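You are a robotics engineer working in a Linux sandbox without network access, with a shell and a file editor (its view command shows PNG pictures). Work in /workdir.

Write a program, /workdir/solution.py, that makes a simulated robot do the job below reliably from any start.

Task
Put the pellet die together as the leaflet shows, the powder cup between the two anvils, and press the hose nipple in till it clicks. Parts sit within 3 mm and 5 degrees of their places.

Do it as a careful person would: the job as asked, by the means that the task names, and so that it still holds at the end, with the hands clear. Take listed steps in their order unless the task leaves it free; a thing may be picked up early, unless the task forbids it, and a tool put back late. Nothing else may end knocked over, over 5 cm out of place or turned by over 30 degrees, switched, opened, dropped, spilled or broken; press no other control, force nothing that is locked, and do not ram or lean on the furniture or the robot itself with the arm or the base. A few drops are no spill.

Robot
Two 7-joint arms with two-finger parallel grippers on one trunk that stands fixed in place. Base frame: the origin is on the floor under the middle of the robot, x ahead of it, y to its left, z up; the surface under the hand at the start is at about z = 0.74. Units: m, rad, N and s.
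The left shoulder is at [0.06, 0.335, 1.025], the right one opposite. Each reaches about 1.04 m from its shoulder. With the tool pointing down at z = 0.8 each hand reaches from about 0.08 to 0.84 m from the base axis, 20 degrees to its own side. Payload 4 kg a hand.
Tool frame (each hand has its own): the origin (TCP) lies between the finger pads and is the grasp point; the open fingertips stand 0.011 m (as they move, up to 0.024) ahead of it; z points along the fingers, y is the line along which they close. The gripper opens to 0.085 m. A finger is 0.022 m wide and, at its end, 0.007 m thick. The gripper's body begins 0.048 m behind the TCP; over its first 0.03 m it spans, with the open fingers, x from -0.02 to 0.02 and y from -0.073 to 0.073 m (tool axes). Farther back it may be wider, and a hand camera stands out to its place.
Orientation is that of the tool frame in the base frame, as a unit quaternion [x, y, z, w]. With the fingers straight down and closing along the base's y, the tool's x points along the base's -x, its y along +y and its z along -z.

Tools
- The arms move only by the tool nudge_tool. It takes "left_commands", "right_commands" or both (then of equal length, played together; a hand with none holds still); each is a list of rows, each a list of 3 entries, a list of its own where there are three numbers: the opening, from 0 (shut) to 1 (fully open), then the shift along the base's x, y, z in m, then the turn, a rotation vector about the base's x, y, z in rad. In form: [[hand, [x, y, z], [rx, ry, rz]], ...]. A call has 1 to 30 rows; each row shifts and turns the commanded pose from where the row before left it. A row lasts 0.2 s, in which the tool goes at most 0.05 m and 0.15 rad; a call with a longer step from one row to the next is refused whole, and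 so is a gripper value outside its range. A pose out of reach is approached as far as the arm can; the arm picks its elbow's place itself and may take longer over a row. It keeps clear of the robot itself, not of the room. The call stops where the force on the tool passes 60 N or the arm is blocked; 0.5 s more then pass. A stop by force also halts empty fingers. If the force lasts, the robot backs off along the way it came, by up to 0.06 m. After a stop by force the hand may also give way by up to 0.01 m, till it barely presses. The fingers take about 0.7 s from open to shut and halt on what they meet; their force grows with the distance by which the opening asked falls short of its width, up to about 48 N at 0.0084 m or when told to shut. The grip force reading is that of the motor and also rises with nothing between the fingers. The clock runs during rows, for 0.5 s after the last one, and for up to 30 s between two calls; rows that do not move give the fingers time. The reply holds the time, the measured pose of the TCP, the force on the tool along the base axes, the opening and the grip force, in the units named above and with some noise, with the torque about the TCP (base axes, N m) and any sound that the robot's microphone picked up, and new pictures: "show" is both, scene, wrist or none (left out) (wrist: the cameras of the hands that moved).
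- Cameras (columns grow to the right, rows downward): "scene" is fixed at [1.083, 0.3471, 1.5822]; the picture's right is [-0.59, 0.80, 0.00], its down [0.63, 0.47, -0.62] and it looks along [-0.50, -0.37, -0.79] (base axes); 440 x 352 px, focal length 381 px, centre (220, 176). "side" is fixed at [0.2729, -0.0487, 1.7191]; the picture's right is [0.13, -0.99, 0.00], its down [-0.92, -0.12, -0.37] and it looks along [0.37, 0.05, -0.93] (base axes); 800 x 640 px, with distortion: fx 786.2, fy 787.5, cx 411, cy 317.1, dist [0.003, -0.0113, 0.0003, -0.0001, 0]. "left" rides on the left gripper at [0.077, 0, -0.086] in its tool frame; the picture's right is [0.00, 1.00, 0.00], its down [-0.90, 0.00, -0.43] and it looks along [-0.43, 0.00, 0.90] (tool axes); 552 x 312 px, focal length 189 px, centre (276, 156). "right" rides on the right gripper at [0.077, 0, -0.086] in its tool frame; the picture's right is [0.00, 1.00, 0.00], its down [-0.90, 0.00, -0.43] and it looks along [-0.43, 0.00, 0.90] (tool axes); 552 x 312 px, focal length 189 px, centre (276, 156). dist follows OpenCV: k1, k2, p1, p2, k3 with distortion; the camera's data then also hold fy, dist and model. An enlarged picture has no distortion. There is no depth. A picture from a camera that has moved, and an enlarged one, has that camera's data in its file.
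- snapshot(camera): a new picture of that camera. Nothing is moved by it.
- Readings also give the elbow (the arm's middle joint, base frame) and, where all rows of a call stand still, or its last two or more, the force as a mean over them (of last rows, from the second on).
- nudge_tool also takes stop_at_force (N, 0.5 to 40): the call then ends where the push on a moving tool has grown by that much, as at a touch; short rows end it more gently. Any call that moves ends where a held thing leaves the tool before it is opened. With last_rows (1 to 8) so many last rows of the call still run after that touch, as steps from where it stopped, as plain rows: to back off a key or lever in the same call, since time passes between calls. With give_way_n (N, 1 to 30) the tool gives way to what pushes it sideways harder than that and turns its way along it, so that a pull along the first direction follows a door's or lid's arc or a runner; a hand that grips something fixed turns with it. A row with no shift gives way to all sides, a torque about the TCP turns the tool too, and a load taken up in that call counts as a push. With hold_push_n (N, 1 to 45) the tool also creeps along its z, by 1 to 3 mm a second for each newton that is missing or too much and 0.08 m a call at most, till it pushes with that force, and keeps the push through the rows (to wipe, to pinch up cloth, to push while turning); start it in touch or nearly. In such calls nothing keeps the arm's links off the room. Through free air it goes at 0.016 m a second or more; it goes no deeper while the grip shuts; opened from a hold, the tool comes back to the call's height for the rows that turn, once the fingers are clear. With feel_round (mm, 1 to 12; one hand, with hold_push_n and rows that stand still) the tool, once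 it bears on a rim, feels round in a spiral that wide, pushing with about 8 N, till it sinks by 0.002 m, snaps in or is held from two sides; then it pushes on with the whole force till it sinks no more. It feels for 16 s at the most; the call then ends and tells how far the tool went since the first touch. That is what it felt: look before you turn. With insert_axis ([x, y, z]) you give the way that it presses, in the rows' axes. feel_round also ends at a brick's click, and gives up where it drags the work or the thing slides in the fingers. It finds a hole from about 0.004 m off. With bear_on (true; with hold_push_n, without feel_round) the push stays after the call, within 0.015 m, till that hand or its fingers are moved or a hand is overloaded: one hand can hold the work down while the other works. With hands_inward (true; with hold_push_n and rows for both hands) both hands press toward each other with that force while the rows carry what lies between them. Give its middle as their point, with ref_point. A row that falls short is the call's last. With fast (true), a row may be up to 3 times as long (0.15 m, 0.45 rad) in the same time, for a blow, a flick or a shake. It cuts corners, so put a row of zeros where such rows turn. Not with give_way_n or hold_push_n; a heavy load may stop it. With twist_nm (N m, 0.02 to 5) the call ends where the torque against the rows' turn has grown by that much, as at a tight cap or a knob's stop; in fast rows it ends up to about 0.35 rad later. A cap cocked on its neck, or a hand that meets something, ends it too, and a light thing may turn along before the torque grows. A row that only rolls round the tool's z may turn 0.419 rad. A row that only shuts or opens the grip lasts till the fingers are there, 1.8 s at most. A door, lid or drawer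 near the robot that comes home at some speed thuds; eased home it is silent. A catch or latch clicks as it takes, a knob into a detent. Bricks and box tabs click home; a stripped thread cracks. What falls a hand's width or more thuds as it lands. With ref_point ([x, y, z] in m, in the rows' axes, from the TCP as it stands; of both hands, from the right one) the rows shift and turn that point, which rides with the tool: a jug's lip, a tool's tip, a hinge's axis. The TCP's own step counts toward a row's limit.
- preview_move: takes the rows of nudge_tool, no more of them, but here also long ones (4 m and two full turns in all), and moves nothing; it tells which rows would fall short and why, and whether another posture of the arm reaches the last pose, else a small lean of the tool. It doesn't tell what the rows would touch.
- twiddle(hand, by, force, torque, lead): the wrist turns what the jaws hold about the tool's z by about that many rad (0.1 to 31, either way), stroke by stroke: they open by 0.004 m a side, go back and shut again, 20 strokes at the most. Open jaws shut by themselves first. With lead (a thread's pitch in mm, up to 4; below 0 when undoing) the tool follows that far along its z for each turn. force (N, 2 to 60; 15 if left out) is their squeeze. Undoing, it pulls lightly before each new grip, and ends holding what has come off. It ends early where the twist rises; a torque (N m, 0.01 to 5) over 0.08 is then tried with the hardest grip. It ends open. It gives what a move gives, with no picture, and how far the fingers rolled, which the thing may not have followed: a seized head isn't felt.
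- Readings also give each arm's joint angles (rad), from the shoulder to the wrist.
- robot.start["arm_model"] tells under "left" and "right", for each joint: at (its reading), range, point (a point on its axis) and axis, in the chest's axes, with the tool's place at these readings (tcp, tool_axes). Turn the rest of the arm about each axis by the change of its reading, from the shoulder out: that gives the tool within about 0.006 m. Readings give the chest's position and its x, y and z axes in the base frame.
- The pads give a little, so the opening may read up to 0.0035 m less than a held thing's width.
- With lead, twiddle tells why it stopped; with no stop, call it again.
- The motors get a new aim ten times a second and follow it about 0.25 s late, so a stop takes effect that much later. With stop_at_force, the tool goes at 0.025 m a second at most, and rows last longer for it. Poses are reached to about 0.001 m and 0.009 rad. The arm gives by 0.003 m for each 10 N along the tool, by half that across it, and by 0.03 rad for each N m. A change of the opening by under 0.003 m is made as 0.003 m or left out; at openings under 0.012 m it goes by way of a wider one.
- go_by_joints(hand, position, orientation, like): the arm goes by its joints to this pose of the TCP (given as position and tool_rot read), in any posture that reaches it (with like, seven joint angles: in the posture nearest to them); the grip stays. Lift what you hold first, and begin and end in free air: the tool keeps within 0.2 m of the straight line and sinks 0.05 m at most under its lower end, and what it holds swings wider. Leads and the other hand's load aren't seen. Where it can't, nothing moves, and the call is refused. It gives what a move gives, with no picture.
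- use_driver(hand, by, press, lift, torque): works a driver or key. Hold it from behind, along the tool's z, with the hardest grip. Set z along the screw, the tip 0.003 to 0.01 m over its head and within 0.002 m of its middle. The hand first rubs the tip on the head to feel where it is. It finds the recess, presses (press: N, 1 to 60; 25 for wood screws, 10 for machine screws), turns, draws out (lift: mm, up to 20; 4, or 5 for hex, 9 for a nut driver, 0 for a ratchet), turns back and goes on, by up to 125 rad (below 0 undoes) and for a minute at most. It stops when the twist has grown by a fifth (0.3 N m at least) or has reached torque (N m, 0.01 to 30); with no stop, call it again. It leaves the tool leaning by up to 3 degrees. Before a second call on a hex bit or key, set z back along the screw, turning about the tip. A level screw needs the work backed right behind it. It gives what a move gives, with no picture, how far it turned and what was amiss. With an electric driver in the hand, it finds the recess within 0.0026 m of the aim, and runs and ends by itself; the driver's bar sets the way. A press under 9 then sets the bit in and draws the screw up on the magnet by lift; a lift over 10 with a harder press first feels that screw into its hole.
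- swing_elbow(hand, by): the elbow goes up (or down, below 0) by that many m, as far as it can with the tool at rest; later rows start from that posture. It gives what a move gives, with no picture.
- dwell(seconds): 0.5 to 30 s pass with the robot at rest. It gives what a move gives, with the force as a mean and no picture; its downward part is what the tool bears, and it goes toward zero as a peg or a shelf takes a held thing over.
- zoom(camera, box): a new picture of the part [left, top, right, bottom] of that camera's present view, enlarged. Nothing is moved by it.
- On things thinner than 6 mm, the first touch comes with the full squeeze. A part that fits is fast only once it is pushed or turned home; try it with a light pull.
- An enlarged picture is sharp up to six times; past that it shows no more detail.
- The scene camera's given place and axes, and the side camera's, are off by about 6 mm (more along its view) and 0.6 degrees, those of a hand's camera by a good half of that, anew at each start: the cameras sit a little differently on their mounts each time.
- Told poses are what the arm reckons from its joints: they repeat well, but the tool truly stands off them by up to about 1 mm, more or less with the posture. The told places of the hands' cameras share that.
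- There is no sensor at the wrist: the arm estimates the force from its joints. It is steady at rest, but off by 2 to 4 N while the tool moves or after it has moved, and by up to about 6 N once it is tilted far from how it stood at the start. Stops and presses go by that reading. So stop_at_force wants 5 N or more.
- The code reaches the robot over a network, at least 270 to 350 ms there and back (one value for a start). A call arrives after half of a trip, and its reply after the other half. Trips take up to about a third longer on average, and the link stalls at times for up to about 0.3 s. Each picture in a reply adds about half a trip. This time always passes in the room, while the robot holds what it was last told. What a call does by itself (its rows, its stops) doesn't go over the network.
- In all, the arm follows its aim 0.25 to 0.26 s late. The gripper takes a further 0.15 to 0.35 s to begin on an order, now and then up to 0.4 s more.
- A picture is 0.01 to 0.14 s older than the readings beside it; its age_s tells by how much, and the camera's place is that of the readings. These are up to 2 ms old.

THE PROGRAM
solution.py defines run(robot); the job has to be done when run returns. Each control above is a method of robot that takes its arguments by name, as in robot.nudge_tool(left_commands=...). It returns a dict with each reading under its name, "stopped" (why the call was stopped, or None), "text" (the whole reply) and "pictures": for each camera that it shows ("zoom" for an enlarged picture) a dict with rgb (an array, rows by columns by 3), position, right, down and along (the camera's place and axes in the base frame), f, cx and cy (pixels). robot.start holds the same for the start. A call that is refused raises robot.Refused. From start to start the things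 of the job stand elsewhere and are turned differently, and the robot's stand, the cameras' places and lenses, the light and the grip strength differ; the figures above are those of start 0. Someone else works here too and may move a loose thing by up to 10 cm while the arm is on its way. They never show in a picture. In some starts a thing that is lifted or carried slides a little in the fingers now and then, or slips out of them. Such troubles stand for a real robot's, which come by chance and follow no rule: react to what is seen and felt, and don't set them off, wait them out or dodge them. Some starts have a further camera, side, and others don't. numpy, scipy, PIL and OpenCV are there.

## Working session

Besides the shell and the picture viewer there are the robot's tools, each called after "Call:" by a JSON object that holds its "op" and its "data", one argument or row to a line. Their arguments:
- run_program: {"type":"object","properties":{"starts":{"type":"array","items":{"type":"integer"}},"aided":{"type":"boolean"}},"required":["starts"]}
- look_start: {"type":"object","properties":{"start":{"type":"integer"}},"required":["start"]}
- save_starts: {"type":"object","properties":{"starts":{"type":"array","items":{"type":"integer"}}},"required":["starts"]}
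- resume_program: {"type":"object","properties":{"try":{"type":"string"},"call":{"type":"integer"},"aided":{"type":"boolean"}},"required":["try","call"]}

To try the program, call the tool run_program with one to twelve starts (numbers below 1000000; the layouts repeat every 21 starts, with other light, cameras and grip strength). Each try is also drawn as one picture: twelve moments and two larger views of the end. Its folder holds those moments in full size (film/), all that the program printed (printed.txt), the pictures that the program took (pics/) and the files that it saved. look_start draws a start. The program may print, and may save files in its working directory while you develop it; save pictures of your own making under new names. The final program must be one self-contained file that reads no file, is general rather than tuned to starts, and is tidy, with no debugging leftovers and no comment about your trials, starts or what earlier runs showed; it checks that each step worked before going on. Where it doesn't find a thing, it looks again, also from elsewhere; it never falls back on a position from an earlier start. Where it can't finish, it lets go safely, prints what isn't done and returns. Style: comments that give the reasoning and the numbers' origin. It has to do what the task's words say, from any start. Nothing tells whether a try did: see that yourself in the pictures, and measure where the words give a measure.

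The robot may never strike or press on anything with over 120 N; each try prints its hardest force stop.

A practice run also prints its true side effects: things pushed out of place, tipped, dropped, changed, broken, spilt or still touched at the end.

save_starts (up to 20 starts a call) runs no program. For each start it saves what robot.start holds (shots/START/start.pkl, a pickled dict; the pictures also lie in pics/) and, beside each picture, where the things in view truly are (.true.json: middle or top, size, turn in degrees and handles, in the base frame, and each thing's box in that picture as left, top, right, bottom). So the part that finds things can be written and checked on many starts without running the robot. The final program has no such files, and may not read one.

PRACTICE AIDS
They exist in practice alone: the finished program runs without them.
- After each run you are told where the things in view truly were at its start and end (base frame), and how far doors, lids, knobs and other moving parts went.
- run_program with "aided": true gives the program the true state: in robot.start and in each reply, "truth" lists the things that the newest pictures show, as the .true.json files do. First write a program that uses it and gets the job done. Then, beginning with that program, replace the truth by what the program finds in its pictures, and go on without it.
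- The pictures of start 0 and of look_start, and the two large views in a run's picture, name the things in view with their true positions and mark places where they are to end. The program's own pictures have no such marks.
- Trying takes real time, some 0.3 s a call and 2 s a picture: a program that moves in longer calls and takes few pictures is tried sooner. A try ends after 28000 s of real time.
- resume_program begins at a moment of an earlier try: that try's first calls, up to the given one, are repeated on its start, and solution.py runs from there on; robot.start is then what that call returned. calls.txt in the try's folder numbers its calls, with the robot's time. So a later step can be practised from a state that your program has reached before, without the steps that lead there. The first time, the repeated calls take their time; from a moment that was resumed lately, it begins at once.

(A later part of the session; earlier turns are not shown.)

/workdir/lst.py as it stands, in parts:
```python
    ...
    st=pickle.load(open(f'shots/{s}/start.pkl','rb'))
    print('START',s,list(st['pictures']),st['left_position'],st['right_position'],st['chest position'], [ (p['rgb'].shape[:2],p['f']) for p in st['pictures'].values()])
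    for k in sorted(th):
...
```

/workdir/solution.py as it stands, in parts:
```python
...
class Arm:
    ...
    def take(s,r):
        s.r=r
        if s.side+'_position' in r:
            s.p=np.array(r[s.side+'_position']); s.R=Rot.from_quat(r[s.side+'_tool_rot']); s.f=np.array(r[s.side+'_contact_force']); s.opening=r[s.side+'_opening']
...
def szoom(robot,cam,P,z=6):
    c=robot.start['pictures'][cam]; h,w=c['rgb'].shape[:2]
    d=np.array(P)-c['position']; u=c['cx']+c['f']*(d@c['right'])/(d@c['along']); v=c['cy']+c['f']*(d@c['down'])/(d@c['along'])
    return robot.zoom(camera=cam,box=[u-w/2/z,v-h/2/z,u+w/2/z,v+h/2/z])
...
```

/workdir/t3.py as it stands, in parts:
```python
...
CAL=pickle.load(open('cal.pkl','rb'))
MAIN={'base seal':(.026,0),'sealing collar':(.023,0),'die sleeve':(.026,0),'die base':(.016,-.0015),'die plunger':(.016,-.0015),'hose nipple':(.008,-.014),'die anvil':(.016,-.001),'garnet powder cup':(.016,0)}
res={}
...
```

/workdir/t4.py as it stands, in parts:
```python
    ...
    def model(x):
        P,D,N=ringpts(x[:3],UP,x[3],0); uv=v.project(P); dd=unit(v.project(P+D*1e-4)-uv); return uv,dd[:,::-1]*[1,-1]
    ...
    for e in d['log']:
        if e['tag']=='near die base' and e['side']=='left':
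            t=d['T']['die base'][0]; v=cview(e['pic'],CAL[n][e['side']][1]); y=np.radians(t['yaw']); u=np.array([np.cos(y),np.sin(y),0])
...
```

```bash
cd /workdir; cat > main.py <<'E'
from dataclasses import dataclass, replace

import cv2
import numpy as np
from scipy.spatial.transform import Rotation

UP = np.array([0.0, 0.0, 1.0])
STILL = [0.0, 0.0, 0.0]
TABLE = 0.74
FULL_OPENING = 0.085


@dataclass(frozen=True)
class Kind:
    name: str
    radius: float
    height: float
    rings: tuple
    depth: float = 0.0
    ahead: float = 0.0
    squeeze: float = 0.0


BOSS = Kind("die base", 0.016, 0.036, ((0.0148, 0), (0.016, 0.0012)))
PORT = Kind("hose port", 0.0101, 0.02, ((0.0101, 0), (0.0053, 0)))
NIPPLE = Kind("hose nipple", 0.008, 0.041, ((0.008, 0.015), (0.00355, 0), (0.00195, 0)), 0.027, 0.006, 0.016)
SEAL = Kind("base seal", 0.026, 0.005, ((0.026, 0), (0.0174, 0), (0.0164, 0.001)), 0.0048, 0.004, 0.003)
SLEEVE = Kind("die sleeve", 0.026, 0.058, ((0.026, 0), (0.01785, 0), (0.01625, 0.0016)), 0.025, 0.008, 0.012)
ANVIL = Kind("die anvil", 0.016, 0.014, ((0.016, 0.001), (0.015, 0)), 0.0075, 0.004, 0.006)
CUP = Kind("powder cup", 0.016, 0.012, ((0.016, 0), (0.0151, 0)), 0.007, 0.004, 0.003)
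PLUNGER = Kind("die plunger", 0.016, 0.05, ((0.016, 0.0012), (0.0148, 0)), 0.025, 0.008, 0.012)
COLLAR = Kind("sealing collar", 0.023, 0.01, ((0.023, 0), (0.01735, 0), (0.0163, 0.001)), 0.008, 0.004, 0.003)
BOSS_HEIGHT = 0.016
PORT_OFFSET = 0.051


@dataclass(eq=False)
class Thing:
    kind: Kind
    top: np.ndarray
    axis: np.ndarray
    support: float = 0.0

    @property
    def foot(self):
        return self.top - self.axis * self.kind.height

    @property
    def lean(self):
        return np.degrees(np.arccos(min(self.axis[2], 1.0)))


@dataclass(frozen=True)
class Pose:
    position: np.ndarray
    rotation: Rotation

    def apply(self, points):
        return self.position + self.rotation.apply(points)

    def inverse(self):
        back = self.rotation.inv()
        return Pose(-back.apply(self.position), back)

    def carry(self, thing):
        return replace(thing, top=self.apply(thing.top), axis=self.rotation.apply(thing.axis))

    def shifted(self, shift):
        return Pose(self.position + shift, self.rotation)

    def toward(self, other, share):
        turn = (other.rotation * self.rotation.inv()).as_rotvec()
        return Pose(self.position + share * (other.position - self.position),
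                    Rotation.from_rotvec(share * turn) * self.rotation)

    @property
    def forward(self):
        return unit(self.rotation.apply([1.0, 0, 0]) * [1, 1, 0])


class Trouble(Exception):
    pass


def unit(vector):
    vector = np.asarray(vector, float)
    return vector / np.linalg.norm(vector, axis=-1, keepdims=True)


def apart(a, b):
    return np.linalg.norm((a - b)[..., :2], axis=-1)


def swing(a, b):
    cross = np.cross(a, b)
    sine = np.linalg.norm(cross)
    return Rotation.from_rotvec(cross * np.arctan2(sine, a @ b) / max(sine, 1e-12))


def attitude(heading, tilt):
    return Rotation.from_euler("ZYX", [heading, -tilt, np.pi])


def fingertip(opening):
    return 0.011 + np.sqrt(0.0575 ** 2 - (opening / 2 - 0.0057) ** 2) - 0.044


def circle(count):
    angle = np.arange(count) * 2 * np.pi / count
    return np.stack([np.cos(angle), np.sin(angle), 0 * angle], 1)


# ---------------------------------------------------------------- pictures

PITCH = np.radians(25.48)
MOUNT = Pose(np.array([0.0768, 0, -0.0862]), Rotation.from_matrix(
    np.array([[0, 1, 0], [-np.cos(PITCH), 0, -np.sin(PITCH)], [-np.sin(PITCH), 0, np.cos(PITCH)]]).T))


class View:
    def __init__(self, picture, mount, opening):
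        told = Rotation.from_matrix(np.array([picture["right"], picture["down"], picture["along"]]).T)
        rotation = told * MOUNT.rotation.inv()
        self.tool = Pose(picture["position"] - rotation.apply(MOUNT.position), rotation)
        self.set_mount(mount)
        self.opening = opening
        self.f = picture["f"]
        self.centre = np.array([picture["cx"], picture["cy"]]) - 0.5
        self.image = cv2.GaussianBlur(picture["rgb"].astype(np.float32), (0, 0), 0.8)
        self.size = np.array(self.image.shape[1::-1])

    def set_mount(self, mount):
        self.position = self.tool.apply(mount.position)
        self.axes = (self.tool.rotation * mount.rotation).as_matrix()

    def project(self, points):
        local = (points - self.position) @ self.axes
        return local[..., :2] / np.maximum(local[..., 2:], 1e-3) * self.f + self.centre

    def pixel(self, point):
        return (point - self.position) @ self.axes[:, 2] / self.f

    def sample(self, pixels):
        grid = pixels.reshape(-1, pixels.shape[-2], 2).astype(np.float32)
        colours = cv2.remap(self.image, grid, None, cv2.INTER_LINEAR, borderMode=cv2.BORDER_REPLICATE)
        return colours.reshape(pixels.shape[:-1] + (3,))

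    def sees(self, points):
        pixels = self.project(points)
        seen = np.all((pixels > 2) & (pixels < self.size - 3), axis=-1)
        turn = self.tool.rotation.as_matrix()
        eye = (self.position - self.tool.position) @ turn
        ray = (points - self.position) @ turn + 1e-9
        half, tip = self.opening / 2, fingertip(self.opening)
        boxes = [([-0.04, -0.075, -0.15], [0.04, 0.075, -0.048])]
        for side in (-1, 1):
            boxes.append(([-0.012, side * (half - 0.001), -0.05], [0.012, side * (half + 0.009), tip + 0.001]))
            boxes.append(([-0.015, side * (half + 0.002), -0.05], [0.015, side * (half + 0.025), tip - 0.02]))
        for corner, opposite in boxes:
            a, b = (corner - eye) / ray, (opposite - eye) / ray
            enter, leave = np.minimum(a, b).max(-1), np.maximum(a, b).min(-1)
            seen &= ~((enter < leave) & (enter < 1) & (leave > 0))
        return seen

    def outline(self, points, tangents):
        pixels = self.project(points)
        along = unit(self.project(points + 1e-4 * tangents) - pixels)
        return pixels, along[:, ::-1] * [1, -1]

    def edges(self, pixels, normals, reach):
        steps = np.arange(-reach - 1, reach + 1.01, 0.5)
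        colours = self.sample(pixels[:, None] + steps[:, None] * normals[:, None])
        slope = np.linalg.norm(colours[:, 2:] - colours[:, :-2], axis=2)
        before, middle, after = slope[:, :-2], slope[:, 1:-1], slope[:, 2:]
        steps = steps[2:-2]
        peak = (middle >= before) & (middle >= after)
        best = np.argmax(peak * np.sqrt(middle) * np.exp(-(steps / reach) ** 2), axis=1)
        a, b, c = (part[np.arange(len(best)), best] for part in (before, middle, after))
        vertex = np.clip(0.25 * (a - c) / np.minimum(a - 2 * b + c, -1e-3), -0.25, 0.25)
        return steps[best] + vertex, b * peak.any(1)


def fit_outline(view, outline, start, expected, spread):
    x, spread = np.array(start, float), np.array(spread)
    for reach in (5, 4, 3, 2, 2):
        pixels, normals = outline(x)
        offset, strength = view.edges(pixels, normals, reach)
        jacobian = np.stack([((outline(x + d)[0] - pixels) * normals).sum(1) / 1e-5
                             for d in np.eye(len(x)) * 1e-5], 1)
        step = np.zeros(len(x))
        for _ in range(5):
            weight = np.minimum(strength / 10, 1) / (1 + ((offset - jacobian @ step) * 5 / reach) ** 2)
            step = np.linalg.solve(jacobian.T @ (jacobian * weight[:, None]) + np.diag(spread ** -2),
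                                   jacobian.T @ (weight * offset) + (expected - x) / spread ** 2)
        x += step
    return x, (np.abs(offset - jacobian @ step) < 0.8) & (strength > 3)


def fit_mount(view):
    share = np.linspace(0, 1, 24)[:, None]
    points, tangents = [], []
    for y in (-view.opening / 2, view.opening / 2):
        for a, b in np.array([[[-0.006, y, 0.011], [0.005, y, 0.011]], [[-0.011, y, 0.006], [-0.011, y, -0.016]]]):
            points.append(a + share * (b - a))
            tangents.append(0 * share + unit(b - a))
    points, tangents = np.vstack(points), np.vstack(tangents)
    shifts = np.mgrid[-10:11, -10:11, -13:14].reshape(3, -1).T * 1e-3
    outward = np.sign(points[:, 1:2]) * [0, 0.0008, 0]
    turn = view.tool.rotation.as_matrix().T
    gap, pad = (view.sample(view.project(view.tool.position + (points + side * outward - shifts[:, None]) @ turn))
                for side in (-1, 1))
    start = np.r_[shifts[(gap - pad).mean((1, 2)).argmax()], STILL]

    def mount(x):
        return Pose(MOUNT.position + x[:3], Rotation.from_rotvec(x[3:]) * MOUNT.rotation)

    def outline(x):
        view.set_mount(mount(x))
        return view.outline(view.tool.apply(points), view.tool.rotation.apply(tangents))

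    x, on_edge = fit_outline(view, outline, start, np.zeros(6), [0.004] * 3 + [0.004] * 3)
    return mount(x), on_edge.mean()


def ring_points(thing, count):
    out = swing(UP, thing.axis).apply(circle(count))
    points = np.vstack([thing.top - depth * thing.axis + radius * out for radius, depth in thing.kind.rings])
    return points, np.tile(np.cross(thing.axis, out), (len(thing.kind.rings), 1))


def fit_rings(view, guess, sideways, deep, lean):
    points, tangents = ring_points(guess, 40)
    seen = view.sees(points)
    if seen.mean() < 0.3:
        return replace(guess, support=0.0)
    pixels, normals = view.outline(points[seen], tangents[seen])
    middle, size = view.project(guess.top), view.pixel(guess.top)
    distance = np.linalg.norm(guess.top - view.position)
    stride = max(0.0004 / size, 1.0)
    steps = np.arange(-round(sideways / size / stride), round(sideways / size / stride) + 1) * stride
    shifts = np.stack(np.meshgrid(steps, steps), -1).reshape(-1, 1, 2)
    trials = []
    for further in np.arange(-round(deep / 0.002), round(deep / 0.002) + 1) * 0.002:
        moved = middle + (pixels - middle) * distance / (distance + further) + shifts
        across = view.sample(moved + 0.8 * stride * normals) - view.sample(moved - 0.8 * stride * normals)
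        score = ((across ** 2).sum(2) ** 0.25).mean(1)
        trials.append((score.max(), further, shifts[score.argmax(), 0]))
    _, further, shift = max(trials, key=lambda trial: trial[0])
    start = view.position + (guess.top + view.axes[:, :2] @ shift * size - view.position) * (1 + further / distance)
    frame = swing(UP, guess.axis)

    def thing(x):
        return Thing(guess.kind, x[:3], frame.apply(unit([x[3], x[4], 1])))

    seen = view.sees(ring_points(thing(np.r_[start, 0, 0]), 96)[0])
    if seen.mean() < 0.3:
        return replace(guess, support=0.0)

    def outline(x):
        return view.outline(*(part[seen] for part in ring_points(thing(x), 96)))

    x, on_edge = fit_outline(view, outline, np.r_[start, 0, 0], np.r_[guess.top, 0, 0], [0.005] * 3 + [lean] * 2)
    return replace(thing(x), support=on_edge.mean())


def measure(view, guess, sideways=0.004, deep=0.008, lean=0.1):
    best = fit_rings(view, guess, sideways, deep, lean)
    if best.support < 0.75 and lean > 0.05:
        for slope, count in ((0.13, 6), (0.26, 10)):
            for direction in circle(count):
                axis = swing(UP, guess.axis).apply(unit(UP + slope * direction))
                other = fit_rings(view, replace(guess, axis=axis), sideways, deep, lean)
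                best = max(best, other, key=lambda thing: thing.support)
    return best


# ---------------------------------------------------------------- hands

def hand_points(opening):
    tip, half = fingertip(opening), opening / 2
    points = []
    for back, thick, wide in ((0, 0.007, 0.011), (0.012, 0.008, 0.011), (0.022, 0.013, 0.012), (0.035, 0.018, 0.014),
                              (0.05, 0.03, 0.019), (0.07, 0.036, 0.02), (0.09, 0.036, 0.02)):
        points += [[x, side * (half + y), tip - back] for side in (-1, 1)
                   for x in (-wide, 0, wide) for y in (0, thick / 2, thick)]
    points += [MOUNT.position + [x, y, 0.012] for x in (-0.02, 0.02) for y in (-0.02, 0.02)]
    return np.array(points)


class Hand:
    def __init__(self, robot, side):
        self.robot, self.side = robot, side
        self.sign = 1 if side == "left" else -1
        self.model = robot.start["arm_model"][side]
        self.shoulder = (np.array(robot.start["chest position"])
                         + np.array(self.model["point"][1]) @ np.array(robot.start["chest axes"]))
        self.mount = MOUNT
        self.held = None
        self.read(robot.start)
        self.aim = self.pose
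        self.asked = FULL_OPENING

    def read(self, reply):
        self.pose = Pose(np.array(reply[f"{self.side}_position"]), Rotation.from_quat(reply[f"{self.side}_tool_rot"]))
        self.opening = reply[f"{self.side}_opening"]
        self.force = np.array(reply[f"{self.side}_contact_force"])
        self.reply = reply

    def send(self, steps, **options):
        rows = [[float(np.clip(self.asked / FULL_OPENING, 0, 1)), list(shift), list(turn)] for shift, turn in steps]
        self.read(self.robot.nudge_tool(**{f"{self.side}_commands": rows}, **options))
        return self.reply

    def move(self, *poses, stride=0.03, **options):
        steps, last = [], self.aim
        for pose in poses:
            shift = pose.position - last.position
            turn = (pose.rotation * last.rotation.inv()).as_rotvec()
            count = int(max(np.linalg.norm(shift) / stride, np.linalg.norm(turn) / 0.13)) + 1
            steps += [(shift / count, turn / count)] * count
            last = pose
        for first in range(0, len(steps), 30):
            if self.send(steps[first:first + 30], **options)["stopped"]:
                break
        arrived = not self.reply["stopped"] and np.linalg.norm(self.pose.position - last.position) < 0.003
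        self.aim = last.toward(self.pose, 0.4) if arrived else self.pose
        return arrived

    def grip(self, opening):
        self.asked = opening
        self.send([(STILL, STILL)])

    def roll_over(self):
        sense = np.dot(self.model["axis"][6], self.model["tool_axes"][2]) * self.model["at"][6]
        self.send([(STILL, self.pose.rotation.apply([0, 0, -np.sign(sense) * np.pi / 8]))] * 8)
        self.aim = self.pose

    def stretch(self, pose):
        return np.linalg.norm(pose.apply([0, 0, -0.3095]) - self.shoulder)

    def zoom(self, middle, times):
        half = np.array([276, 156]) / times
        middle = np.clip(middle, half, [552, 312] - half)
        box = np.clip(np.r_[middle - half, middle + half], 0, [552, 312, 552, 312])
        picture = self.robot.zoom(camera=self.side, box=box.tolist())["pictures"]["zoom"]
        return View(picture, self.mount, self.opening)

    def look(self, point, span):
        local = self.mount.inverse().apply(self.pose.inverse().apply(point))
        f = self.robot.start["pictures"][self.side]["f"]
        return self.zoom(np.array([276, 156]) + f * local[:2] / local[2], np.clip(312 * local[2] / f / span, 1, 6))

    def measure(self, guess, **ranges):
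        return measure(self.look(guess.top - 0.5 * guess.kind.rings[0][1] * guess.axis, 2 * guess.kind.radius + 0.016), guess, **ranges)

    def calibrate(self):
        self.mount, support = fit_mount(self.zoom([276, 212], 2.5))
        return support > 0.7

    def outline(self):
        points = hand_points(max(self.opening, self.asked))
        if self.held:
            rim = swing(UP, self.held.axis).apply(circle(8)) * self.held.kind.radius
            points = np.vstack([points, self.held.foot + rim, self.held.foot])
        return points


def grasp_pose(thing, heading, tilt):
    kind, frame = thing.kind, swing(UP, thing.axis)
    rotation = frame * attitude(heading, tilt)
    corner = thing.top - frame.apply([kind.ahead * np.cos(heading), kind.ahead * np.sin(heading), kind.depth])
    return Pose(corner - rotation.apply([-0.011, 0, fingertip(2 * kind.radius)]), rotation)


def gaps(points, obstacles):
    return apart(points[:, None], obstacles) - obstacles[:, 3], points[:, None, 2] - obstacles[:, 2]


class Job:
    def __init__(self, robot):
        self.robot = robot
        self.hands = [Hand(robot, "left"), Hand(robot, "right")]
        self.loose = []
        self.boss = self.port = None
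        self.fitted = []

    def obstacles(self, without=None):
        things = [thing for thing in self.loose + self.fitted + [self.boss] if thing is not without]
        rows = [[*thing.top, thing.kind.radius] for thing in things]
        along = unit((self.port.top - self.boss.top) * [1, 1, 0])
        rows += [[*(self.boss.top + reach * along - BOSS_HEIGHT * UP), 0.05] for reach in (-0.03, 0, 0.03)]
        return np.array(rows)

    def lift(self, hand, poses):
        points = np.vstack([pose.apply(hand.outline()) for pose in poses])
        beside, above = gaps(points, self.obstacles())
        return max(0.0, (0.012 - above)[beside < 0.015].max(initial=0.0))

    def travel(self, hand, goal):
        start = hand.aim
        level = start.shifted((goal.position[2] - start.position[2]) * UP)
        lift = self.lift(hand, [level.toward(goal, share) for share in np.linspace(0, 1, 25)])
        way = [level.shifted(lift * UP)] if level.position[2] + lift > start.position[2] else []
        way += [goal.shifted(lift * UP)] + ([goal] if lift else [])
        if not hand.move(*way):
            raise Trouble(f"the {hand.side} hand was held up on its way")

    def hover(self, hand, pose):
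        self.travel(hand, pose.shifted(self.lift(hand, [pose]) * UP))

    def park(self, hand):
        rest = Pose(np.array([0.48, 0.33 * hand.sign, 0.98]), attitude(0, np.radians(25)))
        if apart(hand.pose.position, rest.position) > 0.02:
            self.travel(hand, rest)

    def best_heading(self, hand, thing, tilt, obstacles, room):
        bearing = np.arctan2(*(thing.top - hand.shoulder)[1::-1])
        points = hand_points(2 * thing.kind.radius + room)
        options = []
        for off in np.radians(np.arange(-70, 71, 7)):
            pose = grasp_pose(thing, bearing + off, tilt)
            clear = np.maximum(*gaps(pose.apply(points), obstacles)).min()
            stretch = max(hand.stretch(pose), hand.stretch(pose.shifted((0.88 - pose.position[2]) * UP)))
            cost = off ** 2 + 2 * (max(0.008 - clear, 0) / 0.004) ** 2 + (max(stretch - 0.70, 0) / 0.01) ** 2
            options.append((cost, bearing + off))
        return min(options)

    def plan(self, thing, seat, hands):
        options = []
        for hand in hands:
            for tilt in np.radians(np.arange(16, 45, 4)):
                pick, heading = self.best_heading(hand, thing, tilt, self.obstacles(thing), 0.012)
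                place, _ = self.best_heading(hand, seat, tilt, self.beside_seat(seat), 0.008)
                options.append((pick + place + 6 * tilt, hand, heading, tilt))
        return min(options, key=lambda option: option[0])[1:]

    def beside_seat(self, seat):
        obstacles = self.obstacles()
        keep = (apart(obstacles, seat.top) > 0.005) & (obstacles[:, 3] < 0.04)
        return obstacles[keep]

    def seat(self, kind):
        plate = self.boss.top - BOSS_HEIGHT * UP
        mouth = plate + (SEAL.height + SLEEVE.height) * UP
        top = {NIPPLE: self.port.top + 0.031 * UP,
               SEAL: plate + SEAL.height * UP,
               SLEEVE: mouth,
               ANVIL: mouth + (ANVIL.depth + 0.001) * UP,
               CUP: mouth + (CUP.depth + 0.001) * UP,
               PLUNGER: self.boss.top + (2 * ANVIL.height + CUP.height + PLUNGER.height) * UP,
               COLLAR: mouth + COLLAR.height * UP}[kind]
        return Thing(kind, top, UP)

    def pick(self, thing):
        kind = thing.kind
        hand, heading, tilt = self.plan(thing, self.seat(kind), self.hands)
        print("plan", kind.name, hand.side, np.degrees([heading, tilt]))
        self.park(next(other for other in self.hands if other is not hand))
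        hand.asked = 2 * kind.radius + 0.012
        grasp = grasp_pose(thing, heading, tilt)
        self.hover(hand, grasp.shifted(-0.08 * grasp.forward + (kind.depth + 0.03) * UP))
        seen = hand.measure(thing)
        thing.top, thing.axis = seen.top, (seen.axis if seen.lean > 3 else UP)
        grasp = grasp_pose(thing, heading, tilt)
        self.travel(hand, grasp.shifted((kind.depth + 0.012) * thing.axis))
        hand.move(grasp, stride=0.005, stop_at_force=8)
        seen = hand.measure(thing, sideways=0.003, deep=0.004)
        hand.grip(max(2 * kind.radius - kind.squeeze, 0))
        hand.move(hand.aim.shifted(0.022 * UP), stride=0.008)
        hand.held = grasp.inverse().carry(thing)
        self.loose.remove(thing)
        self.check_hold(hand)
        return hand, tilt

    def check_hold(self, hand):
        view = hand.look(hand.pose.apply(hand.held.top), 2 * hand.held.kind.radius + 0.016)
        seen = measure(view, view.tool.carry(hand.held), sideways=0.003, deep=0.004)
        hand.held = view.tool.inverse().carry(seen)

    def placing_pose(self, hand, seat, heading, tilt):
        rotation = attitude(heading, tilt)
        rotation = swing(rotation.apply(hand.held.axis), UP) * rotation
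        return Pose(seat.top - rotation.apply(hand.held.top), rotation)

    def place(self, hand, tilt):
        kind = hand.held.kind
        seat = self.seat(kind)
        _, heading = self.best_heading(hand, seat, tilt, self.beside_seat(seat), 0.008)
        guide = {NIPPLE: self.port, SEAL: self.boss, SLEEVE: self.boss}.get(kind) or self.fitted[-1]
        pose = self.placing_pose(hand, seat, heading, tilt)
        entry = guide.top[2] - seat.foot[2]
        self.hover(hand, pose.shifted((entry + 0.012) * UP - (kind.radius + guide.kind.radius + 0.01) * pose.forward))
        seen = hand.measure(guide, lean=0.01)
        self.check_hold(hand)
        seat.top = seat.top + seen.top - guide.top
        pose = self.placing_pose(hand, seat, heading, tilt)
        hand.move(pose.shifted(max(entry + 0.012, hand.aim.position[2] - pose.position[2]) * UP), pose.shifted((entry + 0.004) * UP), stride=0.012)
        self.peek()
        hand.move(pose, stride=0.003, stop_at_force=7)
        print("   left", (hand.pose.position - pose.position) * 1000, hand.force)
        if kind is NIPPLE:
            for _ in range(12):
                hand.move(hand.aim.shifted(-0.0015 * UP), stop_at_force=40)
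                print("   press", (hand.pose.position - pose.position) * 1000, hand.force)
                if hand.force[2] > 45: break
            hand.move(hand.pose.shifted(0.002 * UP))
        self.peek()
        hand.grip(2 * kind.radius + 0.008)
        hand.held = None
        self.peek()
        hand.move(hand.aim.shifted((max(entry, 0) + kind.depth + 0.012) * UP), stride=0.01)
        if kind in (ANVIL, CUP):
            hand.move(hand.aim.shifted(-0.033 * pose.forward))
            hand.measure(guide)
            self.peek()
        else:
            self.fitted.append(seat)
            self.hover(hand, hand.aim.shifted(-0.06 * pose.forward))
            hand.measure(seat)

    def peek(self):
        pass

    def survey(self):
        pass

    def run(self):
        for hand in self.hands:
            hand.roll_over()
            hand.move(Pose(np.array([0.5, 0.25 * hand.sign, 1.06]), attitude(0, np.radians(30))))
            print(hand.calibrate())
        self.survey()
        for kind in (NIPPLE, SEAL, SLEEVE, ANVIL, CUP, ANVIL, PLUNGER, COLLAR):
            thing = next(thing for thing in self.loose if thing.kind is kind)
            self.place(*self.pick(thing))
        for hand in self.hands:
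            self.park(hand)


def run(robot):
    Job(robot).run()
E
cat > dev.py <<'E'

# ======== DEV ========
import pickle, builtins, traceback
np.set_printoptions(precision=4,suppress=True,linewidth=200)
_LOG=[]; _TXT=open('log.txt','w'); _T={}; _N=[0]
def dprint(*a): builtins.print(*a,file=_TXT,flush=True)
_print=print
def print(*a):
    dprint('>>',*a)
    if not QUIET: _print(*a)
QUIET=True
class Proxy:
    def __init__(s,r): s._r=r; s.start=r.start; s.Refused=r.Refused; s.note(r.start)
    def note(s,r):
        if r.get('truth'):
            d={}
            for t in r['truth']: d.setdefault(t['name'],[]).append(t)
            for k,l in d.items():
                if len(l)>=len(_T.get(k,[])): _T[k]=l
            _T['last']=r['truth']
    def __getattr__(s,n):
        def f(**k):
            _N[0]+=1
            r=getattr(s._r,n)(**k); s.note(r)
            if n not in('zoom','snapshot'):
                ex=[l for l in r['text'].split('\n') if not any(l.startswith(a) for a in ('clock','left_','right_','chest')) and 'joints allow' not in l]
                side='left' if 'left_commands' in k or k.get('hand')=='left' else 'right'
                rows=k.get(side+'_commands',[[0]])
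                dprint(f"  #{_N[0]} t{r.get('clock')} {n[:5]} {side[0]} n{len(rows)} ask{rows[-1][0]*85:.1f}",{a:b for a,b in k.items() if 'commands' not in a} or '',r.get(side+'_position'),'F',r.get(side+'_contact_force'),'o',r.get(side+'_opening'),'g',r.get(side+'_grip_force'),' | '.join(ex)[:330])
            else:
                s.pic=list(r['pictures'].values())[0]
            return r
        return f
_vinit=View.__init__
def _vi(s,picture,mount,opening):
    _vinit(s,picture,mount,opening); s.args=(picture,(mount.position,mount.rotation.as_quat()),opening); s.call=_N[0]; s.truth=_T.get('last')
View.__init__=_vi
_measure=measure
def measure(view,guess,**k):
    r=_measure(view,guess,**k)
    tr=[t for t in (view.truth or []) if guess.kind.name in t['name']]
    e=''
    if tr:
        t=min(tr,key=lambda t:np.linalg.norm(np.array(t['centre'])-r.top)); c=np.array(t['centre'])
        e=f"err {((r.top-r.axis*guess.kind.height/2-c)*1e3).round(1)} truetilt {t['tilt']}"
    dprint(f"  #{view.call} MEAS {guess.kind.name} sup {r.support:.2f} top {r.top} d {((r.top-guess.top)*1e3).round(1)} lean {r.lean:.1f} dlean {np.degrees(np.arccos(min(1,r.axis@guess.axis))):.1f}",e)
    _LOG.append(dict(tag='meas',call=view.call,args=view.args,kind=guess.kind.name,guess=(guess.top.copy(),guess.axis.copy()),k=k,res=(r.top.copy(),r.axis.copy(),r.support),truth=view.truth))
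    return r
_run=run
def run(robot):
    P=Proxy(robot)
    try: _run(P)
    except Exception:
        dprint(traceback.format_exc()); _print(traceback.format_exc()[-600:])
    pickle.dump(_LOG,open('log.pkl','wb'))
E
cat > aid.py <<'E'
def _survey(s):
    for h in s.hands: h.zoom([276,101],1.53)
    def top(t): return np.array([*t['centre'][:2],t['foot_top_z'][1]])
    for k in (NIPPLE,SEAL,SLEEVE,ANVIL,CUP,PLUNGER,COLLAR):
        for n,l in _T.items():
            if k.name in n: s.loose+=[Thing(k,top(t),UP) for t in l]
    b=_T['die base'][0]; y=np.radians(b['yaw']); s.boss=Thing(BOSS,top(b),UP)
    s.port=Thing(PORT,top(b)+[.051*np.cos(y),.051*np.sin(y),-.016],UP)
Job.survey=_survey
def _peek(s):
    c=s.robot.start['pictures']['side']; P=s.boss.top+[0,0,.03]; z=5
    d=P-c['position']; u=c['cx']+c['f']*(d@c['right'])/(d@c['along']); v=c['cy']+c['f']*(d@c['down'])/(d@c['along'])
    r=s.robot.zoom(camera='side',box=[u-400/z,v-320/z,u+400/z,v+320/z]); _LOG.append(dict(tag='peek',call=_N[0],rgb=r['pictures']['zoom']['rgb']))
    dprint('  PEEK',_N[0],[(t['name'].split()[-1],t['centre'],t['tilt']) for t in r['truth'] if apart(np.array(t['centre']),P)<.07])
Job.peek=_peek
E
cat main.py dev.py aid.py > solution.py
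```

```text
(no output)
```

Call:
{"op": "run_program", "data": {
  "starts": [4],
  "aided": true
}}

```text
start 4: the program ran to its end; ended at 13 s after 8 calls; force stops 0; side effects: none; picture: runs/008_start4/film.png
truly, at the start (base frame, m): die base middle [0.696, 0.068, 0.758], turned -105.0 degrees; base seal middle [0.709, 0.34, 0.756], turned -99.0 degrees; die sleeve middle [0.665, 0.216, 0.769], turned 144.0 degrees; sealing collar middle [0.686, 0.417, 0.751], turned 104.0 degrees; die anvil middle [0.705, -0.108, 0.753], turned -90.0 degrees; die anvil middle [0.765, -0.185, 0.753], turned -90.0 degrees; garnet powder cup middle [0.679, -0.179, 0.752], turned 103.0 degrees; die plunger middle [0.811, 0.048, 0.765], turned 121.0 degrees; hose nipple middle [0.765, -0.11, 0.77], turned -90.0 degrees
truly, at the end (base frame, m): die base middle [0.696, 0.068, 0.758], turned -105.0 degrees; base seal middle [0.709, 0.34, 0.756], turned -99.0 degrees; die sleeve middle [0.665, 0.216, 0.769], turned 144.0 degrees; sealing collar middle [0.686, 0.417, 0.751], turned 104.0 degrees; die anvil middle [0.705, -0.108, 0.753], turned -90.0 degrees; die anvil middle [0.765, -0.185, 0.753], turned -90.0 degrees; garnet powder cup middle [0.679, -0.179, 0.752], turned 103.0 degrees; die plunger middle [0.811, 0.048, 0.765], turned 121.0 degrees; hose nipple middle [0.765, -0.11, 0.77], turned -90.0 degrees; anvil board middle [0.76, -0.15, 0.75], turned -90.0 degrees; sleeve board middle [0.766, 0.364, 0.747], turned -99.0 degrees
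^^^^^^^^^^^^^^^^^^^^^^^^^^^^^
  File "solution.py", line 422, in best_heading
    clear = np.maximum(*gaps(pose.apply(points), obstacles)).min()
                        ~~~~^^^^^^^^^^^^^^^^^^^^^^^^^^^^^^^
  File "solution.py", line 376, in gaps
    return apart(points[:, None], obstacles) - obstacles[:, 3], points[:, None, 2] - obstacles[:, 2]
           ~~~~~^^^^^^^^^^^^^^^^^^^^^^^^^^^^
  File "solution.py", line 91, in apart
    return np.linalg.norm((a - b)[..., :2], axis=-1)
                           ~~^~~
ValueError: operands could not be broadcast together with shapes (130,1,3) (11,4)
```

```bash
cd /workdir; cut -c1-330 runs/008_start4/log.txt | sed 's/the commanded pose now.*//; s/the force on the tool changed by as much as was asked/FORCE/' | head -150
```

```text
  #1 t3.3 nudge l n8 ask85.0  [0.4294, 0.1637, 1.0725] F [-1.3, 0.5, -0.4] o 0.0853 g 0.1 
  #2 t5.3 nudge l n5 ask85.0  [0.4995, 0.2499, 1.0599] F [-0.5, 0.2, -0.2] o 0.0853 g 0.0 
>> True
  #4 t9.4 nudge r n8 ask85.0  [0.4099, -0.2079, 1.0882] F [-3.2, -1.0, 0.3] o 0.0853 g 0.0 
  #5 t11.3 nudge r n5 ask85.0  [0.4994, -0.2499, 1.0608] F [-2.7, -0.5, 0.5] o 0.0853 g 0.1 
>> True
Traceback (most recent call last):
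  File "solution.py", line 593, in run
    try: _run(P)
         ~~~~^^^
  File "solution.py", line 541, in run
    Job(robot).run()
    ~~~~~~~~~~~~~~^^
  File "solution.py", line 535, in run
    self.place(*self.pick(thing))
                ~~~~~~~~~^^^^^^^
  File "solution.py", line 456, in pick
    hand, heading, tilt = self.plan(thing, self.seat(kind), self.hands)
                          ~~~~~~~~~^^^^^^^^^^^^^^^^^^^^^^^^^^^^^^^^^^^^
  File "solution.py", line 432, in plan
    pick, heading = self.best_heading(hand, thing, tilt, self.obstacles(thing), 0.012)
                    ~~~~~~~~~~~~~~~~~^^^^^^^^^^^^^^^^^^^^^^^^^^^^^^^^^^^^^^^^^^^^^^^^^
  File "solution.py", line 422, in best_heading
    clear = np.maximum(*gaps(pose.apply(points), obstacles)).min()
                        ~~~~^^^^^^^^^^^^^^^^^^^^^^^^^^^^^^^
  File "solution.py", line 376, in gaps
    return apart(points[:, None], obstacles) - obstacles[:, 3], points[:, None, 2] - obstacles[:, 2]
           ~~~~~^^^^^^^^^^^^^^^^^^^^^^^^^^^^
  File "solution.py", line 91, in apart
    return np.linalg.norm((a - b)[..., :2], axis=-1)
                           ~~^~~
ValueError: operands could not be broadcast together with shapes (130,1,3) (11,4) 
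```

```bash
cd /workdir; sed -i 's/return np.linalg.norm((a - b)\[..., :2\], axis=-1)/return np.linalg.norm(a[..., :2] - b[..., :2], axis=-1)/' main.py; cat main.py dev.py aid.py > solution.py; cat > lg <<'E'
#!/bin/bash
# lg run [from [to]]
sed 's/; the commanded pose now.*//; s/the force on the tool changed by as much as was asked/FORCE/; s/stride//; s/nudge //; s/stop_at_force/saf/; s/, / /g' runs/$1*/log.txt | cut -c1-260 | sed -n "${2:-1},${3:-\$}p"
E
chmod +x lg
```

```text
(no output)
```

Call:
{"op": "run_program", "data": {
  "starts": [4],
  "aided": true
}}

```text
start 4: the program ran to its end; ended at 255 s after 189 calls; force stops 0; side effects: none; picture: runs/009_start4/film.png
truly, at the start (base frame, m): die base middle [0.696, 0.068, 0.758], turned -105.0 degrees; base seal middle [0.709, 0.34, 0.756], turned -99.0 degrees; die sleeve middle [0.665, 0.216, 0.769], turned 144.0 degrees; sealing collar middle [0.686, 0.417, 0.751], turned 104.0 degrees; die anvil middle [0.705, -0.108, 0.753], turned -90.0 degrees; die anvil middle [0.765, -0.185, 0.753], turned -90.0 degrees; garnet powder cup middle [0.679, -0.179, 0.752], turned 103.0 degrees; die plunger middle [0.811, 0.048, 0.765], turned 121.0 degrees; hose nipple middle [0.765, -0.11, 0.77], turned -90.0 degrees
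truly, at the end (base frame, m): die base middle [0.696, 0.068, 0.758], turned -105.0 degrees; base seal middle [0.71, 0.341, 0.756], turned -100.0 degrees; die sleeve middle [0.696, 0.068, 0.791], turned 127.0 degrees; sealing collar middle [0.696, 0.069, 0.825], turned 73.0 degrees; die anvil middle [0.696, 0.068, 0.783], turned -75.0 degrees; die anvil middle [0.697, 0.068, 0.797], turned -73.0 degrees; garnet powder cup middle [0.678, -0.179, 0.752], turned 101.0 degrees; die plunger middle [0.696, 0.069, 0.829], turned 121.0 degrees; hose nipple middle [0.683, 0.02, 0.774], turned -77.0 degrees; sleeve board middle [0.766, 0.364, 0.747], turned -99.0 degrees; anvil board middle [0.76, -0.15, 0.75], turned -90.0 degrees
```

```bash
cd /workdir; ./lg 009 7 100
```

```text
>> plan hose nipple right [17.5933 16.    ]
  #9 t14.3 l n4 ask85.0  [0.4797 0.3299 0.9806] F [-0.3 0.6 0.9] o 0.0853 g 0.1 
  #10 t17.5 r n11 ask28.0  [0.6863 -0.1348 0.8479] F [-0.1 -0.8 0.2] o 0.0281 g 0.1 
  #11 MEAS hose nipple sup 0.99 top [ 0.7642 -0.1102  0.7908] d [-0.8 -0.2 -0.2] lean 0.2 dlean 0.2 err [-0.9 -0.2  0.3] truetilt 0
  #12 t19.4 r n3 ask28.0  [0.763 -0.1104 0.8297] F [-1.6 -0.9 2.0] o 0.0281 g 0.1 
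  #13 t21.8 r n8 ask28.0 {'saf': 8} [0.7621 -0.1099 0.7906] F [-0.3 -1.4 1.5] o 0.0281 g 0.0 
  #14 MEAS hose nipple sup 0.89 top [ 0.7646 -0.1099  0.7909] d [0.4 0.2 0.1] lean 0.2 dlean 0.2 err [-0.5  0.   0.4] truetilt 0
  #15 t23.8 r n1 ask0.0  [0.7622 -0.11 0.7907] F [-0.6 -1.5 1.5] o 0.0156 g 57.4 
  #16 t25.2 r n3 ask0.0  [0.762 -0.1106 0.813] F [-1.0 -0.4 -2.0] o 0.0156 g 56.3 
  #17 MEAS hose nipple sup 0.87 top [ 0.7645 -0.1101  0.8127] d [ 0.3  0.1 -0.1] lean 0.3 dlean 0.2 err [-0.5  0.1 -0.8] truetilt 0
  #18 t27.9 r n7 ask0.0  [0.6568 0.0035 0.8126] F [-1.7 0.0 -0.9] o 0.0156 g 56.8 
  #19 MEAS hose port sup 0.98 top [0.6826 0.0195 0.76  ] d [-0.2  0.7  0. ] lean 0.0 dlean 0.0 
  #20 MEAS hose nipple sup 0.85 top [0.6588 0.0043 0.8123] d [-0. -0.  0.] lean 0.2 dlean 0.0 err [-0.2  0.4 -0.2] truetilt 0
  #21 t30.4 r n4 ask0.0  [0.6808 0.0184 0.8044] F [-1.2 -0.6 -0.9] o 0.0156 g 56.8 
  PEEK 22 [('base' [0.696 0.068 0.758] 0) ('nipple' [0.683 0.019 0.784] 0)]
  #23 t32.7 r n5 ask0.0 {'saf': 7} [0.6809 0.0185 0.7938] F [-3.7 -2.0 4.5] o 0.0156 g 56.4 
>>    left [0.449  0.2065 3.114 ] [-3.7 -2.   4.5]
  #24 t33.7 r n1 ask0.0 {'saf': 40} [0.6809 0.0185 0.7938] F [-4.9 -2.7 7.3] o 0.0156 g 57.2 
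>>    press [0.449  0.2065 3.114 ] [-4.9 -2.7  7.3]
  #25 t34.6 r n1 ask0.0 {'saf': 40} [0.6809 0.0185 0.7938] F [-5.4 -3.0 8.5] o 0.0156 g 57.1 
>>    press [0.449  0.2065 3.114 ] [-5.4 -3.   8.5]
  #26 t35.6 r n1 ask0.0 {'saf': 40} [0.6809 0.0185 0.7937] F [-6.6 -3.6 11.0] o 0.0156 g 57.0 
>>    press [0.449  0.2065 3.014 ] [-6.6 -3.6 11. ]
  #27 t36.7 r n1 ask0.0 {'saf': 40} [0.6809 0.0185 0.7937] F [-7.3 -4.1 12.3] o 0.0156 g 57.2 
>>    press [0.449  0.2065 3.014 ] [-7.3 -4.1 12.3]
  #28 t37.7 r n1 ask0.0 {'saf': 40} [0.6809 0.0185 0.7937] F [-8.4 -4.7 14.9] o 0.0156 g 56.9 
>>    press [0.449  0.2065 3.014 ] [-8.4 -4.7 14.9]
  #29 t38.7 r n1 ask0.0 {'saf': 40} [0.6809 0.0185 0.7937] F [-6.9 -3.7 15.2] o 0.0156 g 57.1 
>>    press [0.449  0.2065 3.014 ] [-6.9 -3.7 15.2]
  #30 t39.7 r n1 ask0.0 {'saf': 40} [0.6809 0.0185 0.7936] F [-7.9 -4.4 17.6] o 0.0156 g 56.8 
>>    press [0.449  0.2065 2.914 ] [-7.9 -4.4 17.6]
  #31 t40.7 r n1 ask0.0 {'saf': 40} [0.6809 0.0186 0.7936] F [-8.7 -4.8 19.2] o 0.0156 g 56.4 
>>    press [0.449  0.3065 2.914 ] [-8.7 -4.8 19.2]
  #32 t41.7 r n1 ask0.0 {'saf': 40} [0.681 0.0187 0.7935] F [-9.8 -5.5 21.7] o 0.0156 g 57.1 
>>    press [0.549  0.4065 2.814 ] [-9.8 -5.5 21.7]
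  #33 t42.7 r n1 ask0.0 {'saf': 40} [0.681 0.0187 0.7935] F [-10.5 -5.8 22.9] o 0.0156 g 57.1 
>>    press [0.549  0.4065 2.814 ] [-10.5  -5.8  22.9]
  #34 t43.7 r n1 ask0.0 {'saf': 40} [0.6812 0.0189 0.7933] F [-11.6 -6.2 24.0] o 0.0156 g 57.1 
>>    press [0.749  0.6065 2.614 ] [-11.6  -6.2  24. ]
  #35 t44.7 r n1 ask0.0 {'saf': 40} [0.6815 0.019 0.7928] F [-11.8 -6.7 25.9] o 0.0156 g 56.9 
>>    press [1.049  0.7065 2.114 ] [-11.8  -6.7  25.9]
  #36 t45.7 r n1 ask0.0  [0.6816 0.0191 0.7929] F [-10.3 -5.9 21.8] o 0.0156 g 56.7 
  PEEK 37 [('base' [0.696 0.068 0.758] 0) ('nipple' [0.684 0.02 0.773] 4)]
  #38 t48.3 r n1 ask24.0  [0.6815 0.0186 0.7934] F [-1.7 -1.4 -0.4] o 0.0244 g 0.0 
  PEEK 39 [('base' [0.696 0.068 0.758] 0) ('nipple' [0.683 0.02 0.774] 0)]
  #40 t50.6 r n5 ask24.0  [0.6807 0.0184 0.8255] F [-1.9 -0.8 -0.9] o 0.0244 g 0.1 
  #41 t52.1 r n4 ask24.0  [0.6279 -0.0113 0.8252] F [-0.9 1.0 0.9] o 0.0244 g 0.0 
  #42 MEAS hose nipple sup 0.99 top [0.6829 0.0196 0.7942] d [0.3 0.2 3.2] lean 0.2 dlean 0.2 err [-0.1 -0.4 -0.3] truetilt 0
>> plan base seal left [ 0.4058 16.    ]
  #43 t57.2 r n18 ask24.0  [0.4798 -0.3304 0.9794] F [-2.7 0.1 0.6] o 0.0244 g 0.0 
  #44 t59.7 l n8 ask64.0  [0.6295 0.3399 0.812] F [0.6 -0.8 -1.7] o 0.0643 g 0.0 
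  #45 MEAS base seal sup 0.92 top [0.7086 0.3409 0.7578] d [-0.4  0.9 -1.2] lean 0.3 dlean 0.3 err [-0.4  0.9 -0.7] truetilt 0
  #46 t62.5 l n3 ask64.0  [0.709 0.3409 0.7936] F [0.2 0.7 -1.6] o 0.0643 g 0.1 
  #47 t64.8 l n4 ask64.0 {'saf': 8} [0.7097 0.3405 0.7768] F [-0.3 0.6 -0.8] o 0.0643 g 0.0 
  #48 MEAS base seal sup 0.85 top [0.7087 0.3413 0.7585] d [0.1 0.3 0.7] lean 0.2 dlean 0.2 err [-0.3  1.3  0. ] truetilt 0
  #49 t67.7 l n1 ask49.0  [0.7096 0.3405 0.7757] F [0.0 0.2 -1.9] o 0.05 g 0.5 
  #50 t69.1 l n3 ask49.0  [0.7098 0.3404 0.7984] F [-0.2 0.9 -2.0] o 0.0492 g 0.2 
  #51 MEAS base seal sup 0.31 top [0.7131 0.3433 0.783 ] d [4.1 2.2 2.6] lean 21.4 dlean 21.2 err [ 2.8  3.1 24.6] truetilt 0
  #52 t73.1 l n13 ask49.0  [0.6634 0.1148 0.8074] F [1.6 0.1 0.6] o 0.0492 g 0.0 
  #53 MEAS die base sup 0.66 top [0.695  0.0683 0.7734] d [-1.   0.3 -2.6] lean 0.1 dlean 0.1 err [-1.   0.3 -2.6] truetilt 0
  #54 MEAS base seal sup 0.05 top [0.6664 0.1118 0.7952] d [3.1 2.6 2.2] lean 15.1 dlean 14.9 err [ -43.1 -228.8   36.8] truetilt 0
  #55 t76.4 l n7 ask49.0  [0.6997 0.0798 0.8003] F [6.0 6.1 6.8] o 0.0508 g 3.5 
  PEEK 56 [('base' [0.696 0.068 0.758] 0) ('nipple' [0.683 0.02 0.774] 0)]
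  #57 t78.6 l n9 ask49.0 {'saf': 7} [0.7018 0.08 0.7966] F [-0.9 0.2 1.0] o 0.05 g 0.1 stopped in row 4 (left hand): FORCE
>>    left [ 7.2964  6.2417 21.7349] [-0.9  0.2  1. ]
  PEEK 58 [('base' [0.696 0.068 0.758] 0) ('nipple' [0.683 0.02 0.774] 0)]
  #59 t80.6 l n1 ask60.0  [0.7022 0.0795 0.7971] F [-0.1 -0.2 1.9] o 0.0604 g 0.1 
  PEEK 60 [('base' [0.696 0.068 0.758] 0) ('nipple' [0.683 0.02 0.774] 0)]
  #61 t82.7 l n4 ask60.0  [0.7013 0.0796 0.8296] F [-1.2 1.6 0.2] o 0.0604 g 0.0 
  #62 t84.2 l n3 ask60.0  [0.6592 0.1228 0.8296] F [-0.5 -0.2 -0.4] o 0.0604 g 0.1 
  #63 MEAS base seal sup 0.42 top [0.6921 0.0634 0.7609] d [-2.9 -4.9 -1.5] lean 0.7 dlean 0.7 err [ -17.9 -277.6    2.4] truetilt 0
>> plan die sleeve left [-11.1552  16.    ]
  #64 t87.9 l n9 ask64.0  [0.5832 0.2324 0.851] F [-0.9 -0.1 -0.5] o 0.0643 g 0.1 
  #65 MEAS die sleeve sup 1.00 top [0.6638 0.2169 0.7972] d [-1.2  0.9 -0.8] lean 0.6 dlean 0.6 err [-1.5  0.9 -0.8] truetilt 0
  #66 t89.8 l n3 ask64.0  [0.6611 0.2177 0.8318] F [-0.8 0.0 -1.0] o 0.0643 g 0.1 
  #67 t92.2 l n8 ask64.0 {'saf': 8} [0.6608 0.2178 0.7953] F [-0.9 -1.4 0.8] o 0.0643 g 0.1 
  #68 MEAS die sleeve sup 0.98 top [0.6641 0.217  0.7977] d [0.3 0.1 0.4] lean 0.3 dlean 0.3 err [-0.9  0.8 -0.3] truetilt 0
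  #69 t94.3 l n1 ask40.0  [0.6608 0.2176 0.7954] F [-0.9 -1.3 0.7] o 0.052 g 56.4 
  #70 t95.7 l n3 ask40.0  [0.6611 0.2171 0.8171] F [-1.5 -0.3 -7.4] o 0.052 g 56.8 
  #71 MEAS die sleeve sup 0.98 top [0.6645 0.217  0.8192] d [ 0.4 -0.1  0.2] lean 0.4 dlean 0.7 err [-0.3  1.   0.2] truetilt 0
  #72 t98.2 l n6 ask40.0  [0.6448 0.0904 0.8431] F [-2.1 0.3 -6.1] o 0.0516 g 56.4 
  #73 MEAS die base sup 0.49 top [0.6954 0.0694 0.774 ] d [-0.6  1.4 -2. ] lean 0.1 dlean 0.1 err [-0.6  1.4 -2. ] truetilt 0
  #74 MEAS die sleeve sup 0.92 top [0.6481 0.0888 0.845 ] d [-0.3  0.  -1.1] lean 0.4 dlean 0.4 err [0.3 0.7 0. ] truetilt 0
  #75 t101.1 l n6 ask40.0  [0.6922 0.0706 0.8344] F [0.2 0.7 -6.0] o 0.0516 g 56.7 
  PEEK 76 [('base' [0.696 0.068 0.758] 0) ('sleeve' [0.696 0.069 0.807] 0) ('nipple' [0.683 0.02 0.774] 0)]
  #77 t103.3 l n5 ask40.0 {'saf': 7} [0.6924 0.0704 0.8198] F [0.4 -0.9 -5.2] o 0.0516 g 56.7 
>>    left [ 0.0361 -0.4038 -0.1639] [ 0.4 -0.9 -5.2]
  PEEK 78 [('base' [0.696 0.068 0.758] 0) ('sleeve' [0.696 0.069 0.792] 1) ('nipple' [0.683 0.02 0.774] 0)]
  #79 t105.2 l n1 ask60.0  [0.6926 0.0703 0.82] F [-0.5 -0.1 -0.3] o 0.06 g 0.0 
  PEEK 80 [('base' [0.696 0.068 0.758] 0) ('sleeve' [0.696 0.068 0.791] 0) ('nipple' [0.683 0.02 0.774] 0)]
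  #81 t107.5 l n5 ask60.0  [0.6922 0.0704 0.8683] F [-1.5 0.0 -0.3] o 0.06 g 0.0 
  #82 t108.8 l n2 ask60.0  [0.6367 0.0937 0.8677] F [-0.3 -1.5 0.1] o 0.06 g 0.0 
  #83 MEAS die sleeve sup 0.97 top [0.6956 0.0691 0.8198] d [ 0.2 -0.3 -1.1] lean 0.9 dlean 0.9 err [-0.8  1.2 -0.2] truetilt 0
>> plan die anvil right [19.2664 16.    ]
```

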